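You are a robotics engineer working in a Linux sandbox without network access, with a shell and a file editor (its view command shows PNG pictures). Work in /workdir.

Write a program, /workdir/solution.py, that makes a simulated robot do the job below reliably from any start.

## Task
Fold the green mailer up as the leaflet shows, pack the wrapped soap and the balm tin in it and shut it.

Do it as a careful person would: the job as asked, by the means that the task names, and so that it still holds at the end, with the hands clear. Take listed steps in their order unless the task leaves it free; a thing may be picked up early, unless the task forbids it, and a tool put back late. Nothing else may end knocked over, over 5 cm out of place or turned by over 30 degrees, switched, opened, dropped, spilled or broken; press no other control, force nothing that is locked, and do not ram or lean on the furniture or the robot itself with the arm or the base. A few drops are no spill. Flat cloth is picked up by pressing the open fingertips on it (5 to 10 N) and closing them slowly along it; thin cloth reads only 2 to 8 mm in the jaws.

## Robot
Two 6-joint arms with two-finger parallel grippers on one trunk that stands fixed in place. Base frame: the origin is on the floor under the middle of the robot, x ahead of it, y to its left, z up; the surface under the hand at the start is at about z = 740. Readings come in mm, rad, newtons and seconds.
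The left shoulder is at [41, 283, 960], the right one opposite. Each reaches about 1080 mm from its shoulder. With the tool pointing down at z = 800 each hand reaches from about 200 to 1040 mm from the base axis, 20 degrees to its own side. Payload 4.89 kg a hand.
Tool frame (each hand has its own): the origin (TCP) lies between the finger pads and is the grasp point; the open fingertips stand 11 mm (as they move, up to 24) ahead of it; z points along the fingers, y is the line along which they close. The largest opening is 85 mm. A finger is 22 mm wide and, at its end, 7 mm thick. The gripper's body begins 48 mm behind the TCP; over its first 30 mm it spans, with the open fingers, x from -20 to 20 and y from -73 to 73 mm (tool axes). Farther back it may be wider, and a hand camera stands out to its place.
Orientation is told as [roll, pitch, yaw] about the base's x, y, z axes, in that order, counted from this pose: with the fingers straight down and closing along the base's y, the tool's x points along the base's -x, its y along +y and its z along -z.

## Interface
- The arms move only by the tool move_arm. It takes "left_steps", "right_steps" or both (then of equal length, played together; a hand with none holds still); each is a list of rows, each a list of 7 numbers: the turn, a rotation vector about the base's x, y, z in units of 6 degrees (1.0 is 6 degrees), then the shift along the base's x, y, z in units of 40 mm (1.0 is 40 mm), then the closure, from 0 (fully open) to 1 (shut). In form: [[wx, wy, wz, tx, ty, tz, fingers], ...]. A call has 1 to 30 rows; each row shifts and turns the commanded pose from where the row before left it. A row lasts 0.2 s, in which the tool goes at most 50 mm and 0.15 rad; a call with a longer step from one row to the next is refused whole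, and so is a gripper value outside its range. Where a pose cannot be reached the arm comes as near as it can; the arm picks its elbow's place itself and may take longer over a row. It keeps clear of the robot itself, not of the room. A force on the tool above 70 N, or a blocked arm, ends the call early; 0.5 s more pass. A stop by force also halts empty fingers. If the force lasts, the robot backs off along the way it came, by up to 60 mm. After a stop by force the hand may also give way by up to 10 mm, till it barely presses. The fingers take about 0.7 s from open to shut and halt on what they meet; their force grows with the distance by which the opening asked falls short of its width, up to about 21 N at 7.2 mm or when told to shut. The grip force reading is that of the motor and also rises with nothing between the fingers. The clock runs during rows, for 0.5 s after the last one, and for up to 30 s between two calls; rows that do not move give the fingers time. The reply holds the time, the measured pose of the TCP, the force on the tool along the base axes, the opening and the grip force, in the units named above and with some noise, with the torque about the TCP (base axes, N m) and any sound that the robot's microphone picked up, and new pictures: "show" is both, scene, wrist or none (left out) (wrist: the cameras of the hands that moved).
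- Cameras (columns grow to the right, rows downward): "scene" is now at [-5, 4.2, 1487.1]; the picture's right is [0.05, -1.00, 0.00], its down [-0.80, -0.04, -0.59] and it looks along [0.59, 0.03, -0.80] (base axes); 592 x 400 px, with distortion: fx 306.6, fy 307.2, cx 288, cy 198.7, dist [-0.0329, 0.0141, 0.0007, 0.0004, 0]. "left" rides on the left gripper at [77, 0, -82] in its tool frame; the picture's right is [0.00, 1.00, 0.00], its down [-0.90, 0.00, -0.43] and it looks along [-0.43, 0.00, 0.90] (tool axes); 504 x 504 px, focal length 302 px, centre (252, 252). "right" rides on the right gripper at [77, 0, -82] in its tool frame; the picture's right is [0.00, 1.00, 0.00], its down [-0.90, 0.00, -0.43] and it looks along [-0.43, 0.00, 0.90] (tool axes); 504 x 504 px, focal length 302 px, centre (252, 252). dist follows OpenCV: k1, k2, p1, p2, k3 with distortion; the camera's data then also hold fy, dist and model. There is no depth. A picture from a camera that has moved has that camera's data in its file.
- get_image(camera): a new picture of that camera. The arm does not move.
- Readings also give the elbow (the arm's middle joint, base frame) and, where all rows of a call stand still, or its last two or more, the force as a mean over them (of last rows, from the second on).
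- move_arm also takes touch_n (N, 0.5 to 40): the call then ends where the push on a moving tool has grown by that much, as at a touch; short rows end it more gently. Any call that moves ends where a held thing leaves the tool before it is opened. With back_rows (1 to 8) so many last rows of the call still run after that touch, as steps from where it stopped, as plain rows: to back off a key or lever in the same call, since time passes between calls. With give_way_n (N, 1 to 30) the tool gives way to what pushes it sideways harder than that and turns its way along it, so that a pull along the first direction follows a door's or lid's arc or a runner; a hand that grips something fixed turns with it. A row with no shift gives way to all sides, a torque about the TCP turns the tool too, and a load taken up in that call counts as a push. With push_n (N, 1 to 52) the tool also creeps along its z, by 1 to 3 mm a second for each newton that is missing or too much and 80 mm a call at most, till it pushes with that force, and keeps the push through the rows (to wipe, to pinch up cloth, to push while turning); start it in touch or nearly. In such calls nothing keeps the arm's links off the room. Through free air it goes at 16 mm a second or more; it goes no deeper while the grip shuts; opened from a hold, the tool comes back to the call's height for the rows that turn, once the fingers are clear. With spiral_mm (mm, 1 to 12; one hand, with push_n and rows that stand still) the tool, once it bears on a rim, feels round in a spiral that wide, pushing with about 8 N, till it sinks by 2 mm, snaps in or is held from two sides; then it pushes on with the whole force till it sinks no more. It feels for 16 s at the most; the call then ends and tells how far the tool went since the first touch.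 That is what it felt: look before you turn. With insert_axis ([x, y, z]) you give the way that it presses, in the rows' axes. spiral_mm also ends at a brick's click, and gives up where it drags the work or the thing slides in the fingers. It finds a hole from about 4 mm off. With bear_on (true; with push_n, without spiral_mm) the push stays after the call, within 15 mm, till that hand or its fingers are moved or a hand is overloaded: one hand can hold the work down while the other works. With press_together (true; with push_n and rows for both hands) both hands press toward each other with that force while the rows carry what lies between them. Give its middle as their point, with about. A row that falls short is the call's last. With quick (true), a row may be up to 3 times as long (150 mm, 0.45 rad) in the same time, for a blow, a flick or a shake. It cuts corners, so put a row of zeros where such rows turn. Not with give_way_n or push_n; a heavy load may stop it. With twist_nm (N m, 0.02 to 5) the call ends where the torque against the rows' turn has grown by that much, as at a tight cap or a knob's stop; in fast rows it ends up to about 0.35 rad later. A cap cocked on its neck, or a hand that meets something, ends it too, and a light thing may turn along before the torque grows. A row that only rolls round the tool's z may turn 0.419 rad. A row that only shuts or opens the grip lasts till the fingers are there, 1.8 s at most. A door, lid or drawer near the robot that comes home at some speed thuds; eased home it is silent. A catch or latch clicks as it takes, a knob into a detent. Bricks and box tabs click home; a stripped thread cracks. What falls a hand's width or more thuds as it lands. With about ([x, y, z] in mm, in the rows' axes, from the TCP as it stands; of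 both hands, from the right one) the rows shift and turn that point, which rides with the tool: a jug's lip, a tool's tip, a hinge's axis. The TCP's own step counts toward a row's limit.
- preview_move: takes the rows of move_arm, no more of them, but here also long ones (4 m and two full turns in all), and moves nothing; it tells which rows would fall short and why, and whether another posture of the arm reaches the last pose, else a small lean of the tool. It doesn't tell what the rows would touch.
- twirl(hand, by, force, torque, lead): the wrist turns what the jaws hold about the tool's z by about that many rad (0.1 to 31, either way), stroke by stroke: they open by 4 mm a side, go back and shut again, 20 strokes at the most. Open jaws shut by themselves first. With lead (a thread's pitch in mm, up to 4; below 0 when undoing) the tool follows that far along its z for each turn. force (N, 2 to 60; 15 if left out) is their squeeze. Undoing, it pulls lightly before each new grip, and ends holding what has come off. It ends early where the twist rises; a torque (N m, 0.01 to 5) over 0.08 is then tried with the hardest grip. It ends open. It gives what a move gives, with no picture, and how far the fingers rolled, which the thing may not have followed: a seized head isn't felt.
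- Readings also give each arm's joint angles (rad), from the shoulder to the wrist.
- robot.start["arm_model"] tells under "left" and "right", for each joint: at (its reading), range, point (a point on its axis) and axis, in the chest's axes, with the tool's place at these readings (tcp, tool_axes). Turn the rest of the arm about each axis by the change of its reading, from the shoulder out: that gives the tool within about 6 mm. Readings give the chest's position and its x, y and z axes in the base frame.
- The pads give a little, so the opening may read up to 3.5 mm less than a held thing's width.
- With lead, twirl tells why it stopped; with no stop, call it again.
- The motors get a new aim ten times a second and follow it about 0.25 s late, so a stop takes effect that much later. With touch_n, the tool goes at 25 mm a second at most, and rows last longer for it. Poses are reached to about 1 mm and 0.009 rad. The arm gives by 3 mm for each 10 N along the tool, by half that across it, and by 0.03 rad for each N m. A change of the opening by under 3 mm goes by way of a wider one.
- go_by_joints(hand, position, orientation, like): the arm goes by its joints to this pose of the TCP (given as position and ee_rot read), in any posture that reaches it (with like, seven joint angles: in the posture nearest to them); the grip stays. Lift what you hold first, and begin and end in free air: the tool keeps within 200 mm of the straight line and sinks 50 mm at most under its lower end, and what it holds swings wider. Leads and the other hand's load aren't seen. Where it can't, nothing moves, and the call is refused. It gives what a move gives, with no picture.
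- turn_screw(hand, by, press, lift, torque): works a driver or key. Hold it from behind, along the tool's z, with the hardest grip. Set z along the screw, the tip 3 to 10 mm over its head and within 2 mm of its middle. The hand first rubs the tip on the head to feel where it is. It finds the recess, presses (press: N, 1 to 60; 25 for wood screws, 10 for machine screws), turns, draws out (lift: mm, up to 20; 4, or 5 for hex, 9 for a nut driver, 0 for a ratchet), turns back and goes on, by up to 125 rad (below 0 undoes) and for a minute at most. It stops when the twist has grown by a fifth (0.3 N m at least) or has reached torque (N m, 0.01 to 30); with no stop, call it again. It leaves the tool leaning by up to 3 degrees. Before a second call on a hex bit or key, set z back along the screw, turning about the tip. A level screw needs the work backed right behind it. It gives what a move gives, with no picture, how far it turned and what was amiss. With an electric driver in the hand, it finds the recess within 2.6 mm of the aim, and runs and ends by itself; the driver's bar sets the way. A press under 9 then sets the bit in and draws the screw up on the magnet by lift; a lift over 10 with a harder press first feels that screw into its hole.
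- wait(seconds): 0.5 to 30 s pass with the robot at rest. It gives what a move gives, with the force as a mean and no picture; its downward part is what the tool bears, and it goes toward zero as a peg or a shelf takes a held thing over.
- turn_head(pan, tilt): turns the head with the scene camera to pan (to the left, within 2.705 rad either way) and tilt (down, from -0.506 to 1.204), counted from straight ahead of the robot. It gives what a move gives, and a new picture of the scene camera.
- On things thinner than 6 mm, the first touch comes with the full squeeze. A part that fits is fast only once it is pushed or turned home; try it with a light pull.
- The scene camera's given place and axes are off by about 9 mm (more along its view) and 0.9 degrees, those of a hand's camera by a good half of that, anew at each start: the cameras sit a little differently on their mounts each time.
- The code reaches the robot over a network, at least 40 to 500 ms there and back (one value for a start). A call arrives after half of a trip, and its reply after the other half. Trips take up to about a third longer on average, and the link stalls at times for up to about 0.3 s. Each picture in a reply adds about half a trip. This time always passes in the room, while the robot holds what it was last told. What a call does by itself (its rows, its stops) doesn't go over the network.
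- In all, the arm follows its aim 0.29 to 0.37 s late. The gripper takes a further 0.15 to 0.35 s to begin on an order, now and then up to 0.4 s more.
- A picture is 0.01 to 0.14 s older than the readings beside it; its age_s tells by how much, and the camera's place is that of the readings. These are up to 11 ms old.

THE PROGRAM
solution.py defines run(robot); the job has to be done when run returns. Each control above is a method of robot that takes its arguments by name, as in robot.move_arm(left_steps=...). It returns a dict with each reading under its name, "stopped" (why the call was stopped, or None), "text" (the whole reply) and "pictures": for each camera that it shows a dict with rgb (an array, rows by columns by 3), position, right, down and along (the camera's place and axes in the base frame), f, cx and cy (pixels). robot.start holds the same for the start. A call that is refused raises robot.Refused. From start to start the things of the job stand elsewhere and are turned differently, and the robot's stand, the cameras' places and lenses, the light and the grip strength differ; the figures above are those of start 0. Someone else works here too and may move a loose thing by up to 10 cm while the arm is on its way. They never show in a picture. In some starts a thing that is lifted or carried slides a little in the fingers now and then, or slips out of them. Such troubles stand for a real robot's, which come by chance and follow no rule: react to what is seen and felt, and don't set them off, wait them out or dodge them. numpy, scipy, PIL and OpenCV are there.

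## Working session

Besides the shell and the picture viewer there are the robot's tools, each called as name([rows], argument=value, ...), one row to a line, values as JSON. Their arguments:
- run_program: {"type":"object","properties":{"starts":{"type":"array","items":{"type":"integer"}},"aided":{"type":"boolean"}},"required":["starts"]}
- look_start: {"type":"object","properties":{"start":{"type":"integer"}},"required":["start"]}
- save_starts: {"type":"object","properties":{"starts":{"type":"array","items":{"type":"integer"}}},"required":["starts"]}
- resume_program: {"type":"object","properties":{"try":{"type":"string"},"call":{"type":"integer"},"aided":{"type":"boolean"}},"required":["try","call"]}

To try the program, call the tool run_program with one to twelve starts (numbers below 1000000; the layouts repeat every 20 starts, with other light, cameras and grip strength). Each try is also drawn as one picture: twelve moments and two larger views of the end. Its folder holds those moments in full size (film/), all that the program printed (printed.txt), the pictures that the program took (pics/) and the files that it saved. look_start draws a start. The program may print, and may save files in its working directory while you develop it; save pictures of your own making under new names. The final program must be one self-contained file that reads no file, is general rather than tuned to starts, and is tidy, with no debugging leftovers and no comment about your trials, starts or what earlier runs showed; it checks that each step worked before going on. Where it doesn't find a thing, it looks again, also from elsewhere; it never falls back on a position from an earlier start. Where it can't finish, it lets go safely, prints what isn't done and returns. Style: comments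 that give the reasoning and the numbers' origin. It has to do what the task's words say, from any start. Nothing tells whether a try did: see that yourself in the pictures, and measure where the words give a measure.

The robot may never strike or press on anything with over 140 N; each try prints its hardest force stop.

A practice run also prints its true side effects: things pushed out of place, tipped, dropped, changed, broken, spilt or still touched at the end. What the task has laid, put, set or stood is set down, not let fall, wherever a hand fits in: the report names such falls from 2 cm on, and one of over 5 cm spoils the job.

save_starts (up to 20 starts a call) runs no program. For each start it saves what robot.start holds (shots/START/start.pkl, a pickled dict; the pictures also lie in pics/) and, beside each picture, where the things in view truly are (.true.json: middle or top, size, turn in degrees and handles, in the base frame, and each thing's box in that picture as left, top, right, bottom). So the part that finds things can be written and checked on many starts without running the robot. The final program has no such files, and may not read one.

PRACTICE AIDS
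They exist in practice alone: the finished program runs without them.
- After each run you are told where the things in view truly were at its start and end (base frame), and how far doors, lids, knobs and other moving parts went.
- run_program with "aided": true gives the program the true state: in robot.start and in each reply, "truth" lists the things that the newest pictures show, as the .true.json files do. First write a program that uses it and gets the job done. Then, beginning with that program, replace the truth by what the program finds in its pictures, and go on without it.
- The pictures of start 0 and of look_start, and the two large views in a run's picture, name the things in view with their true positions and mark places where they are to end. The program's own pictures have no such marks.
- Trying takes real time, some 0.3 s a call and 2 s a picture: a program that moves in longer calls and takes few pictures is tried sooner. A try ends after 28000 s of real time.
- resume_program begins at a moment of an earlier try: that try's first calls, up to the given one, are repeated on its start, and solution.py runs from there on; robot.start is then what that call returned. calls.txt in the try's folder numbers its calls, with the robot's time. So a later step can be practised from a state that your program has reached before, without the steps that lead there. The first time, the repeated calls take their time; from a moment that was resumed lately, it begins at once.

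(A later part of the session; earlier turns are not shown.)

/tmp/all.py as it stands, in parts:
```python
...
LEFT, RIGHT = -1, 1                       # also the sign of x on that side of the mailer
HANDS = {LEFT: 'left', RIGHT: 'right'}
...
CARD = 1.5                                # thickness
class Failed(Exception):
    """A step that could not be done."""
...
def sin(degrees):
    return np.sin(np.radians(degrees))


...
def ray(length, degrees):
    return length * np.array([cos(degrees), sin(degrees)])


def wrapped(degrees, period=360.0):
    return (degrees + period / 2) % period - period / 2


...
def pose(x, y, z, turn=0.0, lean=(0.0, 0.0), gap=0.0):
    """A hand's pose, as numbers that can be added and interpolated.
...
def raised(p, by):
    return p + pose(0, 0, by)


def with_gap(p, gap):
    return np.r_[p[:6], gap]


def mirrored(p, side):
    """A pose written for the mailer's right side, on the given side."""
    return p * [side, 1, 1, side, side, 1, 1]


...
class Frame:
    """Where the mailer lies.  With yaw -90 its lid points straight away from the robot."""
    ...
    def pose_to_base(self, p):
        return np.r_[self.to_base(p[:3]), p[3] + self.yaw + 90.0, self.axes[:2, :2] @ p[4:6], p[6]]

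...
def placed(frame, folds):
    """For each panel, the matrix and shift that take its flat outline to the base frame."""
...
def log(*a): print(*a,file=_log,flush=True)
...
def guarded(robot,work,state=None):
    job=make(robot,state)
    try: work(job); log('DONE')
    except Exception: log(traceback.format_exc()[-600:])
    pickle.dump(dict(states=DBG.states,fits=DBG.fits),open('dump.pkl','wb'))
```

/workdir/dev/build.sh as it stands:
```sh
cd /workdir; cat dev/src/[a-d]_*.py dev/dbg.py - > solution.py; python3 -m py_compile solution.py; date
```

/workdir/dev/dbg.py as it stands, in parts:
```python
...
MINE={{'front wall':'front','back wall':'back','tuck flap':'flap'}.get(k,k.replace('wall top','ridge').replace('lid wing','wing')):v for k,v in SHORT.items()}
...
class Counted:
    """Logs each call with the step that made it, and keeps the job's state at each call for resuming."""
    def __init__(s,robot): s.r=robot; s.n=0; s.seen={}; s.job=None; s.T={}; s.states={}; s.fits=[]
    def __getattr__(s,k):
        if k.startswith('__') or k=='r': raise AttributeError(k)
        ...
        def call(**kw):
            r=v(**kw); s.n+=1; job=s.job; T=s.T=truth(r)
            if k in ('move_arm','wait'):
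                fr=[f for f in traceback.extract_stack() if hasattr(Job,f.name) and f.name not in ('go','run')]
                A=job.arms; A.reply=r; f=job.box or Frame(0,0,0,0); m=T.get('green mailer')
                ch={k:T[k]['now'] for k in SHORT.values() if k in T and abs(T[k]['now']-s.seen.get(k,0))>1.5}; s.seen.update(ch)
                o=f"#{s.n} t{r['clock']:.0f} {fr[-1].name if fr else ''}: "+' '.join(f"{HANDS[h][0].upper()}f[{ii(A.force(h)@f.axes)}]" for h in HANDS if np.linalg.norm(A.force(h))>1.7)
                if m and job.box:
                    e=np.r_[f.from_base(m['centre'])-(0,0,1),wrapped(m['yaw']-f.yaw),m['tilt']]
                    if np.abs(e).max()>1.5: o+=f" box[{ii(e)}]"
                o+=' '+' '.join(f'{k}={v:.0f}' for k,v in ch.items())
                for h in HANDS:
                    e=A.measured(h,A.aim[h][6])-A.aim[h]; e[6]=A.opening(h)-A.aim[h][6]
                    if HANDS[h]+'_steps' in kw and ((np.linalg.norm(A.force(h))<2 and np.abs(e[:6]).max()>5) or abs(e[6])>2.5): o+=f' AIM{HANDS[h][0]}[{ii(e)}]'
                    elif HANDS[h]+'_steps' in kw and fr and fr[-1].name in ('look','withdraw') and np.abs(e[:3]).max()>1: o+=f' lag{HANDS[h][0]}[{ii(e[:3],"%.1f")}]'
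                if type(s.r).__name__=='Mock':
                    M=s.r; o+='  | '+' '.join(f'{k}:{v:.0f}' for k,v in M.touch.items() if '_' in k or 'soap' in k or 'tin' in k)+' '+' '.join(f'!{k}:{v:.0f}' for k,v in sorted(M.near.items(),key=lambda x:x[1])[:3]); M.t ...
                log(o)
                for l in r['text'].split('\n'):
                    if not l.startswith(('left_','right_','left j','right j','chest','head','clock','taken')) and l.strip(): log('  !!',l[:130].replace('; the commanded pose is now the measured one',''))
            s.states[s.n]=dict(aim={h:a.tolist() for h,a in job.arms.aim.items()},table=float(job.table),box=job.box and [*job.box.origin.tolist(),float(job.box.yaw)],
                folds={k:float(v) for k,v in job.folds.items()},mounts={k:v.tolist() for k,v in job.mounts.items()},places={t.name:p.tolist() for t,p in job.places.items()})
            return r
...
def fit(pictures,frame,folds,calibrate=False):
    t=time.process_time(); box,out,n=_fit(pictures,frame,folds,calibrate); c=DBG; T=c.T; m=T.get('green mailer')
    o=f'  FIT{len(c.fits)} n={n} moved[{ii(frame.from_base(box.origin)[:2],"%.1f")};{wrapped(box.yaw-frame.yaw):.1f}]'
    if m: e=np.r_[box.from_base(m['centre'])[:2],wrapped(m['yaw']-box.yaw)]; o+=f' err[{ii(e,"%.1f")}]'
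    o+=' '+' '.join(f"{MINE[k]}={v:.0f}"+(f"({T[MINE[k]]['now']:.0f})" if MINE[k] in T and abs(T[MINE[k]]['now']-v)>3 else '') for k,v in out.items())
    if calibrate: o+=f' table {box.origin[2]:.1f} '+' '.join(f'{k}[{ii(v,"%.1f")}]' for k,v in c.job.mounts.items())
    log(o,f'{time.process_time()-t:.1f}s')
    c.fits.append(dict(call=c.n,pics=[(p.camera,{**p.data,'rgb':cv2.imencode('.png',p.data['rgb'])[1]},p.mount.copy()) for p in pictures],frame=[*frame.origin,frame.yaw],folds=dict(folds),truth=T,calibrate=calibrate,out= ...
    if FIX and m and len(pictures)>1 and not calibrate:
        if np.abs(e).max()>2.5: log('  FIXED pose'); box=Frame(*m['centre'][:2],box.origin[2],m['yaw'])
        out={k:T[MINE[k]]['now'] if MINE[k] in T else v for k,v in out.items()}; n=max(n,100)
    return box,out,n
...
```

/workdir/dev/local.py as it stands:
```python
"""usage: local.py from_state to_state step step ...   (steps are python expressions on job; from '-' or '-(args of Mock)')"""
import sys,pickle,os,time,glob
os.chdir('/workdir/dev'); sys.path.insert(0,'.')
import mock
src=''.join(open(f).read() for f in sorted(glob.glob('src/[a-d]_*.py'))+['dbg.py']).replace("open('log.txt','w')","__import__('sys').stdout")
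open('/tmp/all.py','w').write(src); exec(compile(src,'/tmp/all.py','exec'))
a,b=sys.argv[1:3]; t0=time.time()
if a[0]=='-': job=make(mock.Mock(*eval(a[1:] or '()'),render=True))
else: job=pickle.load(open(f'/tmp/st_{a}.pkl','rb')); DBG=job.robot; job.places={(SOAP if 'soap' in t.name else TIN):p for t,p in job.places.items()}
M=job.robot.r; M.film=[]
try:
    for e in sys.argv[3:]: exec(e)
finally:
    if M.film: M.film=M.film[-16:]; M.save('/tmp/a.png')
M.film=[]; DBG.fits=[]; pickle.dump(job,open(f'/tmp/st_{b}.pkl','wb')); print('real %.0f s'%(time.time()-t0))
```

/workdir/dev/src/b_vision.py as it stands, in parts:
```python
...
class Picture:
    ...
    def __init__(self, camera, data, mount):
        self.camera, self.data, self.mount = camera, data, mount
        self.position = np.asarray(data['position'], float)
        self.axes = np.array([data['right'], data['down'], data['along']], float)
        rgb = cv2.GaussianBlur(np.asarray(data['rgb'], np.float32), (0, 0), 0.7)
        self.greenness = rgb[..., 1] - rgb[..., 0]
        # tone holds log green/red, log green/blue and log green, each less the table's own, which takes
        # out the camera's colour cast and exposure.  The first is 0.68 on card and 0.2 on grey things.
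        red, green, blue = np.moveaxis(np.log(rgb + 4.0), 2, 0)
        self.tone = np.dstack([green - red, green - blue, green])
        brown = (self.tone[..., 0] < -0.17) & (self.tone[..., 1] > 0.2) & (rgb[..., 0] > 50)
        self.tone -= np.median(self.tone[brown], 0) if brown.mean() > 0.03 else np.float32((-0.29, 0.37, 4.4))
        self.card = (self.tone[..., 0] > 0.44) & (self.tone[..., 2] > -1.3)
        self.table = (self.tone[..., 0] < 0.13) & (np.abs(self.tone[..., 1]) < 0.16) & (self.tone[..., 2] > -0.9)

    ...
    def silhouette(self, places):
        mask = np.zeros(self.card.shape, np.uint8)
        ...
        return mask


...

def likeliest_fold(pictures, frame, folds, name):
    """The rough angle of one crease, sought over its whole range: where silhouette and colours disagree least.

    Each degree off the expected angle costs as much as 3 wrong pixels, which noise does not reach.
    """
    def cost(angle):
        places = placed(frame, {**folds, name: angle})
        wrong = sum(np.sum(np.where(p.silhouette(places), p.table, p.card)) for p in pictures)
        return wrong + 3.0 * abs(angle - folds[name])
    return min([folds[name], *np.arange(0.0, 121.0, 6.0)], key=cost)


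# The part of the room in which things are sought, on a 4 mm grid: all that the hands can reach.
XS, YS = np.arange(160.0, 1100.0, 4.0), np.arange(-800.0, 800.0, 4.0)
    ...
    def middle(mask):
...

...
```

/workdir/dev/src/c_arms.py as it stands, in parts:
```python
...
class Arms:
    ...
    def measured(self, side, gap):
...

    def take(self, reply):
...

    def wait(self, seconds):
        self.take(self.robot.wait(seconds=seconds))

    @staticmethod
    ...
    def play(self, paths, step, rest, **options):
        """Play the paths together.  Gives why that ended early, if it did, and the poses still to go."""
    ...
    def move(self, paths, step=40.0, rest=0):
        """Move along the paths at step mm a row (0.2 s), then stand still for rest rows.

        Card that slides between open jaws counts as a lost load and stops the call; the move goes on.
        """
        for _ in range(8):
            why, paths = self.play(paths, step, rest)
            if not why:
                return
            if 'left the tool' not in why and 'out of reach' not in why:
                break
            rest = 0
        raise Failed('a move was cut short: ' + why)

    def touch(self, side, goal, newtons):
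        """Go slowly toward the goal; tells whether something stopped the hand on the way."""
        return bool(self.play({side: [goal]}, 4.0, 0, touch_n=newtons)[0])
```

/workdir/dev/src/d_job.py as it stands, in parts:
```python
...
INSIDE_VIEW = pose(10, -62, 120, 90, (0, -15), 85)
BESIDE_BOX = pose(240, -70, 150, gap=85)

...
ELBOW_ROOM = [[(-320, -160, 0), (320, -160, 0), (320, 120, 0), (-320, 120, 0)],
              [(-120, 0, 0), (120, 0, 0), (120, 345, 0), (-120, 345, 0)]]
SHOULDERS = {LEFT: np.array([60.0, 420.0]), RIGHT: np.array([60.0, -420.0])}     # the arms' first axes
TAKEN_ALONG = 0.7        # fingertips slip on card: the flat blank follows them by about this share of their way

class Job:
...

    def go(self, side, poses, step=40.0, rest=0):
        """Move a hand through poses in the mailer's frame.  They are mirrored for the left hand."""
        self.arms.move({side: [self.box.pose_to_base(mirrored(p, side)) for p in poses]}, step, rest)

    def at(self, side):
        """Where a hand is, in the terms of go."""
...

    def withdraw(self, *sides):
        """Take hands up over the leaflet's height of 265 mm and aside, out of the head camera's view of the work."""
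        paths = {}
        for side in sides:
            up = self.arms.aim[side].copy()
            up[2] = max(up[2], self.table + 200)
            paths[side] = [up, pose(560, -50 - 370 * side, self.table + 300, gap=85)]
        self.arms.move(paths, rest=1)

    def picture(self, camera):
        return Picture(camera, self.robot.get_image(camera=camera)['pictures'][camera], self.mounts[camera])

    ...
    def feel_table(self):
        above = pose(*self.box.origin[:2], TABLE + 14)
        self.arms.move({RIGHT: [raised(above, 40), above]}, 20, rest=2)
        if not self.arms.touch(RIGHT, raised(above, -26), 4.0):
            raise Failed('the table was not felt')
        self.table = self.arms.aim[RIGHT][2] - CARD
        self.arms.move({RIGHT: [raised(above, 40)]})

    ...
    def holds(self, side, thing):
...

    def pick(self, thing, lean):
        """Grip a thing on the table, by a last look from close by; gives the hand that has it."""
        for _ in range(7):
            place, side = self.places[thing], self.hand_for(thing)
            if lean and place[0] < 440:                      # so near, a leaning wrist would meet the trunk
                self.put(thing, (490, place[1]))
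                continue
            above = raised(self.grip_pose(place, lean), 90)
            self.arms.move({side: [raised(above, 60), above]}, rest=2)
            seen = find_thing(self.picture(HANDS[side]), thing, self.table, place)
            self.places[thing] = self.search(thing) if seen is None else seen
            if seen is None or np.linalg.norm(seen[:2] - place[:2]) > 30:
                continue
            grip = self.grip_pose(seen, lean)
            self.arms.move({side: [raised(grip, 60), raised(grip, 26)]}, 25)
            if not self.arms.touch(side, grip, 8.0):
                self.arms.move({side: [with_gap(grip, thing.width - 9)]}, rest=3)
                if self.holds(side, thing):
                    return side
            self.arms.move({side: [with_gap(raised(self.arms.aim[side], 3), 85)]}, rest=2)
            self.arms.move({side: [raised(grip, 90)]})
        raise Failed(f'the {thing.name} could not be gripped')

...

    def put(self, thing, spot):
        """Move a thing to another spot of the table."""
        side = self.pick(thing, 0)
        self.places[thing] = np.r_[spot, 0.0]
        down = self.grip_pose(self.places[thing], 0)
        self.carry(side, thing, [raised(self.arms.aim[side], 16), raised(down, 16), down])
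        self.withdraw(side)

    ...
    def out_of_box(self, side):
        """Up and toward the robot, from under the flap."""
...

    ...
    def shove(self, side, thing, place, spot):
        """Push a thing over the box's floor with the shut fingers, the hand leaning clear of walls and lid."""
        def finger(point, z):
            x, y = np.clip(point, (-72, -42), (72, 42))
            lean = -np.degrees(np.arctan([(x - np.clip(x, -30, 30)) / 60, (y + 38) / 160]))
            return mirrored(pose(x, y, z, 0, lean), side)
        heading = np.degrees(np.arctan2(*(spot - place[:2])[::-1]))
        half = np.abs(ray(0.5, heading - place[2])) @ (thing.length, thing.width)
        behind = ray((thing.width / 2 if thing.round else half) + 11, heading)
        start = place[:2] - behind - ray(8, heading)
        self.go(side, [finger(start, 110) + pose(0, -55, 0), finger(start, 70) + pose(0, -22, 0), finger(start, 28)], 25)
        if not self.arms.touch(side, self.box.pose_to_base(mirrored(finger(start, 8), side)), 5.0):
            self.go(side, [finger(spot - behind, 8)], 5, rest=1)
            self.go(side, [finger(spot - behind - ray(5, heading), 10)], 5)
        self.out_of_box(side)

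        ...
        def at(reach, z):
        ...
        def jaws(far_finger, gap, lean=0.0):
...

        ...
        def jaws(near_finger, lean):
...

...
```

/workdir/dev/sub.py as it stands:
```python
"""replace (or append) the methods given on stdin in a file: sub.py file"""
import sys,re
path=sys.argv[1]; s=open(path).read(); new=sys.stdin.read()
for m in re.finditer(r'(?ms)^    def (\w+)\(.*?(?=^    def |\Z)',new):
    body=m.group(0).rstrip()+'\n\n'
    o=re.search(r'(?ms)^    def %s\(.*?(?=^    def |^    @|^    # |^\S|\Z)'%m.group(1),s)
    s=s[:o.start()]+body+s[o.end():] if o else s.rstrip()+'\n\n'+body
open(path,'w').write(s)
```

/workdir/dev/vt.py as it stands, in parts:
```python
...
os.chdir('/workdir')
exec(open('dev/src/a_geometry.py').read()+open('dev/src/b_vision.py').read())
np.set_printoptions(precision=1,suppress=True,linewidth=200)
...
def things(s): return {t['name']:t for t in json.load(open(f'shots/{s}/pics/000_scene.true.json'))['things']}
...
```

```bash
cd /workdir; python3 - <<'EOF'
p='dev/src/b_vision.py'; s=open(p).read()
s=s.replace("""        # out the camera's colour cast and exposure.  The first is 0.68 on card and 0.2 on grey things.
""","""        # out the camera's colour cast and exposure.  The first two are 0.68 and 0 on card, 0.25 and -0.25
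        # on grey things, and the second is -0.45 on the arms' blue caps.
""")
s=s.replace("self.card = (self.tone[..., 0] > 0.44) & (self.tone[..., 2] > -1.3)","self.card = (self.tone[..., 0] > 0.44) & (self.tone[..., 1] > -0.22) & (self.tone[..., 2] > -1.3)")
a=s.index('def likeliest_fold'); b=s.index('# The part of the room')
s=s[:a]+'''def disagreement(pictures, frame, folds):
    """How many pixels show table within the expected silhouette, or card outside it."""
    places = placed(frame, folds)
    return sum(np.count_nonzero(np.where(p.silhouette(places), p.table, p.card)) for p in pictures)


def fit_folds(pictures, frame, folds, doubtful):
    """Like fit, but the doubtful creases are sought over their whole range.

    Each degree off the expected angle costs as much as 3 wrong pixels, which noise does not reach.
    """
    frame, folds, support = fit(pictures, frame, folds)
    for name in doubtful:
        angle = min([folds[name], *np.arange(0.0, 121.0, 6.0)],
                    key=lambda a: disagreement(pictures, frame, {**folds, name: a}) + 3.0 * abs(a - folds[name]))
        if angle != folds[name]:
            frame, folds, support = fit(pictures, frame, {**folds, name: angle})
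    return frame, folds, support


def find_mailer(pictures, frame, folds, doubtful):
    """Like fit_folds; but if table shows in over 3 % of the silhouette, the mailer is sought up to 180 mm away."""
    near = fit_folds(pictures, frame, folds, doubtful)
    bare = np.concatenate([p.table[p.silhouette(placed(*near[:2])) > 0] for p in pictures])
    if bare.sum() < 0.03 * len(bare):
        return near
    for step in (40.0, 15.0, 6.0):
        frames = [Frame(*frame.origin + (step * i, step * j, 0), frame.yaw + step / 2 * k)
                  for i in range(-3, 4) for j in range(-3, 4) for k in range(-2, 3)]
        frame = min(frames, key=lambda other: disagreement(pictures[-2:], other, folds))
    return max(near, fit_folds(pictures, frame, folds, doubtful), key=lambda found: found[2])


'''+s[b:]
open(p,'w').write(s)

p='dev/src/c_arms.py'; s=open(p).read()
s=s.replace('''    def touch(self, side, goal, newtons):
        """Go slowly toward the goal; tells whether something stopped the hand on the way."""
        return bool(self.play({side: [goal]}, 4.0, 0, touch_n=newtons)[0])
''','''    def touch(self, side, poses, newtons):
        """Go slowly through the poses; tells whether something stopped the hand on the way."""
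        return bool(self.play({side: poses}, 4.0, 0, touch_n=newtons)[0])
''')
s=s.replace('''        for _ in range(8):
            why, paths = self.play(paths, step, rest)
            if not why:
                return
            if 'left the tool' not in why and 'out of reach' not in why:
                break
            rest = 0
''','''        for _ in range(5):
            why, paths = self.play(paths, step, rest)
            if not why:
                return
            if 'left the tool' not in why and 'out of reach' not in why:
                break
            rest = 0
''')
s=s.replace('''    def wait(self, seconds):
        self.take(self.robot.wait(seconds=seconds))
''','''    def settle(self):
        """With both hands in free air, count on from where they come to rest, so that no error adds up."""
        self.take(self.robot.wait(seconds=0.5))
        self.aim = {side: self.measured(side, self.aim[side][6]) for side in HANDS}
''')
open(p,'w').write(s)

p='dev/src/d_job.py'; s=open(p).read()
s=s.replace("BESIDE_BOX = pose(240, -70, 150, gap=85)","BESIDE_BOX = pose(250, -20, 130, 90, (15, 0), 85)")
s=s.replace("[(-120, 0, 0), (120, 0, 0), (120, 345, 0), (-120, 345, 0)]","[(-180, 0, 0), (180, 0, 0), (180, 345, 0), (-180, 345, 0)]")
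s=s.replace("self.arms.touch(RIGHT, raised(above, -26), 4.0)","self.arms.touch(RIGHT, [raised(above, -26)], 4.0)")
s=s.replace("self.arms.touch(side, grip, 8.0)","self.arms.touch(side, [grip], 8.0)")
s=s.replace("self.arms.touch(side, self.box.pose_to_base(mirrored(finger(start, 8), side)), 5.0)","self.arms.touch(side, self.in_base(side, [finger(start, 8)]), 5.0)")
s=s.replace('''    def go(self, side, poses, step=40.0, rest=0):
        """Move a hand through poses in the mailer's frame.  They are mirrored for the left hand."""
        self.arms.move({side: [self.box.pose_to_base(mirrored(p, side)) for p in poses]}, step, rest)
''','''    def in_base(self, side, poses):
        """Poses in the mailer's frame are written for the right hand and mirrored for the left."""
        return [self.box.pose_to_base(mirrored(p, side)) for p in poses]

    def go(self, side, poses, step=40.0, rest=0):
        self.arms.move({side: self.in_base(side, poses)}, step, rest)
''')
s=s.replace("        self.arms.move(paths, rest=1)\n","        self.arms.move(paths, rest=1)\n        self.arms.settle()\n")
open(p,'w').write(s)
EOF
python3 dev/sub.py dev/src/d_job.py <<'EOF'
    def look(self, side, view, expected=None):
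        """Find the mailer anew from a view, and with it the creases that are expected at new angles."""
        expected = expected or {}
        pictures = []
        for shift in (pose(0, 0, 0), pose(30, -15, 70)):
            self.go(side, [view + shift], rest=2)
            pictures += [self.picture(HANDS[side]), self.picture('scene')]
            box, folds, support = find_mailer(pictures, self.box, {**self.folds, **expected}, expected)
            if support >= 80:
                self.box = box
                # The other creases hardly show in the silhouette; their fitted angles would only wander.
                self.folds.update({name: folds[name] for name in folds if name in (*expected, 'front', 'back', 'flap')})
                return
        raise Failed('the mailer was not seen where it should be')

    def rub(self, strokes):
        """Draw shut fingertips along lists of x, y on the flat blank, aimed 5 mm too deep (10 N).

        They chatter as they slip, harder with speed, so they go at 60 mm/s; a stroke may end early.
        """
        paths = {side: [pose(x, y, self.table + CARD - 5) for x, y in points] for side, points in strokes.items()}
        self.arms.move({side: [raised(path[0], 180), raised(path[0], 18)] for side, path in paths.items()})
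        self.arms.move({side: path[:1] for side, path in paths.items()}, 6)
        self.arms.play(paths, 12.5, 0)
        self.arms.move({side: [raised(self.arms.aim[side], 20)] for side in paths}, 10)

    def grip_pose(self, side, place, lean):
        """The open jaws across a thing's width; camera and leaning wrist are toward the robot or away from the box."""
        turn = wrapped(place[2] - 30 * side, 180.0) + 30 * side
        return pose(*place[:2] + ray(lean / 10, turn), self.table + 3 + 11 * sin(lean), turn, ray(-lean, turn), 85)

    def carry(self, side, thing, poses):
        """Carry a thing through the poses; tells whether it is still between the jaws."""
        self.arms.move({side: [with_gap(p, thing.width - SQUEEZE) for p in poses]}, 25)
        return self.holds(side, thing)

    def put(self, thing, spot):
        """Move a thing to another spot of the table."""
        side = self.pick(thing, 0)
        self.places[thing] = np.r_[spot, 0.0]
        down = self.grip_pose(side, self.places[thing], 0)
        if self.carry(side, thing, [raised(self.arms.aim[side], 14), raised(down, 14)]):
            if not self.set_down(side, thing, [down]):
                raise Failed(f'the {thing.name} could not be set down')
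        self.withdraw(side)

    def lay_in(self, side, thing, spot):
        """Carry the gripped thing low round the wing to the box's side, and after a last look from there into it.

        The open hand fits between the side walls only within 20 mm of the middle.
        """
        def way(*points):
            return self.in_base(side, [pose(*point, 0, (0, -20)) for point in points])
        x, y, z = self.at(side)[:3] + (0, 0, 28)
        self.carry(side, thing, [raised(self.arms.aim[side], 28), *way((max(x, 250), y, z), (250, -12, z))])
        x = np.clip(spot[0] * side, -20, 20)
        for _ in range(3):
            self.look(-side, BESIDE_BOX)
            if not self.holds(side, thing):
                return self.go(side, [raised(self.at(side), 100)])
            kept = self.carry(side, thing, way((195, -12, 84), (x, -12, 84)))
            if not kept or self.set_down(side, thing, way((x, -8, 60), (x, spot[1] + 2, CARD + 6.8))):
                return self.out_of_box(side)
            self.carry(side, thing, way((x, -12, 84), (250, -12, 84)))
        raise Failed(f'the {thing.name} does not go into the box')
EOF
python3 - <<'EOF'
p='/workdir/dev/src/d_job.py'; s=open(p).read()
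s=s.replace('''    def put(self''','''    def set_down(self, side, thing, poses):
        """Feel the way down through the poses and let go, unless the thing is stopped over 15 mm too high."""
        poses = [with_gap(p, thing.width - SQUEEZE) for p in (*poses[:-1], raised(poses[-1], -2.5))]
        self.arms.touch(side, poses, 4.0)
        if self.holds(side, thing) and self.arms.aim[side][2] > poses[-1][2] + 17.5:
            return False
        self.arms.move({side: [with_gap(raised(self.arms.aim[side], 1), thing.width + 8)]}, rest=2)
        return True

    def put(self''')
s=s.replace("self.grip_pose(place, lean)","self.grip_pose(side, place, lean)").replace("self.grip_pose(seen, lean)","self.grip_pose(side, seen, lean)").replace("thing.width - 9","thing.width - SQUEEZE")
s=s.replace("TAKEN_ALONG = 0.7 ","SQUEEZE = 9.0            # the jaws give their full force when asked for 7.2 mm less than a thing's width\nTAKEN_ALONG = 0.7 ")
open(p,'w').write(s)
p='/workdir/dev/dbg.py'; s=open(p).read()
s=s.replace("elif HANDS[h]+'_steps' in kw and fr and fr[-1].name in ('look','withdraw') and np.abs(e[:3]).max()>1:","elif k=='wait' and np.abs(e[:3]).max()>1:")
s=s.replace("""for k,v in out.items())
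    if calibrate""","""for k,v in out.items() if abs(v-c.said.get(k,-99))>6 or (MINE[k] in T and abs(T[MINE[k]]['now']-v)>8))
    c.said.update({k:v for k,v in out.items() if abs(v-c.said.get(k,-99))>6})
    if calibrate""").replace("s.fits=[]\n","s.fits=[]; s.said={}\n")
open(p,'w').write(s)
EOF
cd /workdir; python3 dev/local.py c d "DBG.said={}; M.d.joint('base').qpos[:2]+=(.05,.06); M.step(.1); job.look(RIGHT,BESIDE_BOX)" "job.fill()" > /tmp/m2.txt 2>&1; grep -E 'FIT|!|Error|Fail|real| by |-[A-Zlr][a-z]?:' /tmp/m2.txt | cut -c1-150 | tail -30
```

```text
  FIT0 n=462 moved[-62.5,45.3;0.0] err[-2.1,-0.3,0.2] F=86 T=52(47) lbe=81(92) rbe=84(91) B=91 lfe=83(92) rfe=87(91) ri=88 ro=90 rt=75(90) li=94(90) l
  FIT1 n=470 moved[4.5,1.8;3.0] err[-1.5,-0.4,0.2] lbe=81(92) rbe=83(91) lfe=83(92) rt=73(90) li=99(90) 0.6s
  balm tin by right: [ 431. -520.    0.] true [432.0, -520.0, 749.0] 0.0 tilt 0
  balm tin by right: [ 491. -519.    0.] true [491.0, -519.3, 749.0] 0.0 tilt 0
  FIT2 n=482 moved[-1.5,-1.5;-0.0] err[-0.1,1.1,0.2] lbe=82(92) rbe=82(91) lfe=83(92) rt=74(90) 0.3s
#196 t403 set_down:   AIMr[-1,0,2,0,0,0,9]  | r_pad-tin:6 r_link-ri:1 tin-base:4 
#197 t405 set_down:  box[4,1,0,1,0]   | r_link-ri:0 tin-base:1 r_pad-tin:0 
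  FIT3 n=414 moved[5.4,0.6;0.7] err[-1.3,0.3,0.1] lbe=82(92) rt=79(90) lt=96(90) 0.4s
  balm tin by right: [559.7 -98.6   0. ] true [560.1, -98.5, 750.5] -4.0 tilt 0
  FIT4 n=424 moved[-0.2,0.0;-0.1] err[-1.1,0.3,0.2] T=45 lbe=82(92) rt=79(90) 0.4s
  balm tin by right: [ 558.7 -123.4    0. ] true [559.2, -123.0, 750.5] -6.2 tilt 0
  wrapped soap by left: [431. 300.  37.] true [431.0, 300.0, 750.0] -143.0 tilt 0
  wrapped soap by left: [490.5 300.5 180. ] true [490.0, 300.2, 750.0] 180.0 tilt 0
  FIT5 n=427 moved[0.0,0.6;-0.1] err[-1.2,-0.4,0.3] lbe=82(92) rt=74(90) 0.5s
  FIT6 n=426 moved[5.9,1.6;2.7] err[-1.1,-0.6,0.5] lbe=82(92) rfe=83(91) rt=74(90) 0.4s
#234 t471 set_down:    | base-soap:0 tin-base:0 l_link-li:0 l_fol-tin:0 
  FIT7 n=401 moved[-2.0,-0.6;-0.1] err[0.8,0.3,0.4] rbe=83(91) rt=75(90) 0.3s
  wrapped soap by left: [544.4 -58.9 177. ] true [543.8, -58.8, 751.5] 176.1 tilt 0
real 28 s
```

```bash
cd /workdir; sh dev/build.sh <<'EOF'
def run(robot): guarded(robot, lambda job: job.run())
EOF
cat > dev/brief.sh <<'EOF'
# last lines and notable events of each start of the latest (or given) run
cd /workdir; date; n=${2:-$(ls runs | tail -1 | cut -d_ -f1)}
for d in runs/${n}_*; do echo "== $d"; grep -E '!!' $d/log.txt | grep -v 'changed by\|stops so far' | cut -c1-100 | uniq -c | head -8; grep -vE ': *$|^ +[~^]+$|^    |!!' $d/log.txt | sed 's/ [0-9.]*s$//' | tail -${1:-5} | cut -c1-170; done
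EOF
```

```text
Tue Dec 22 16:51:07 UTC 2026
```

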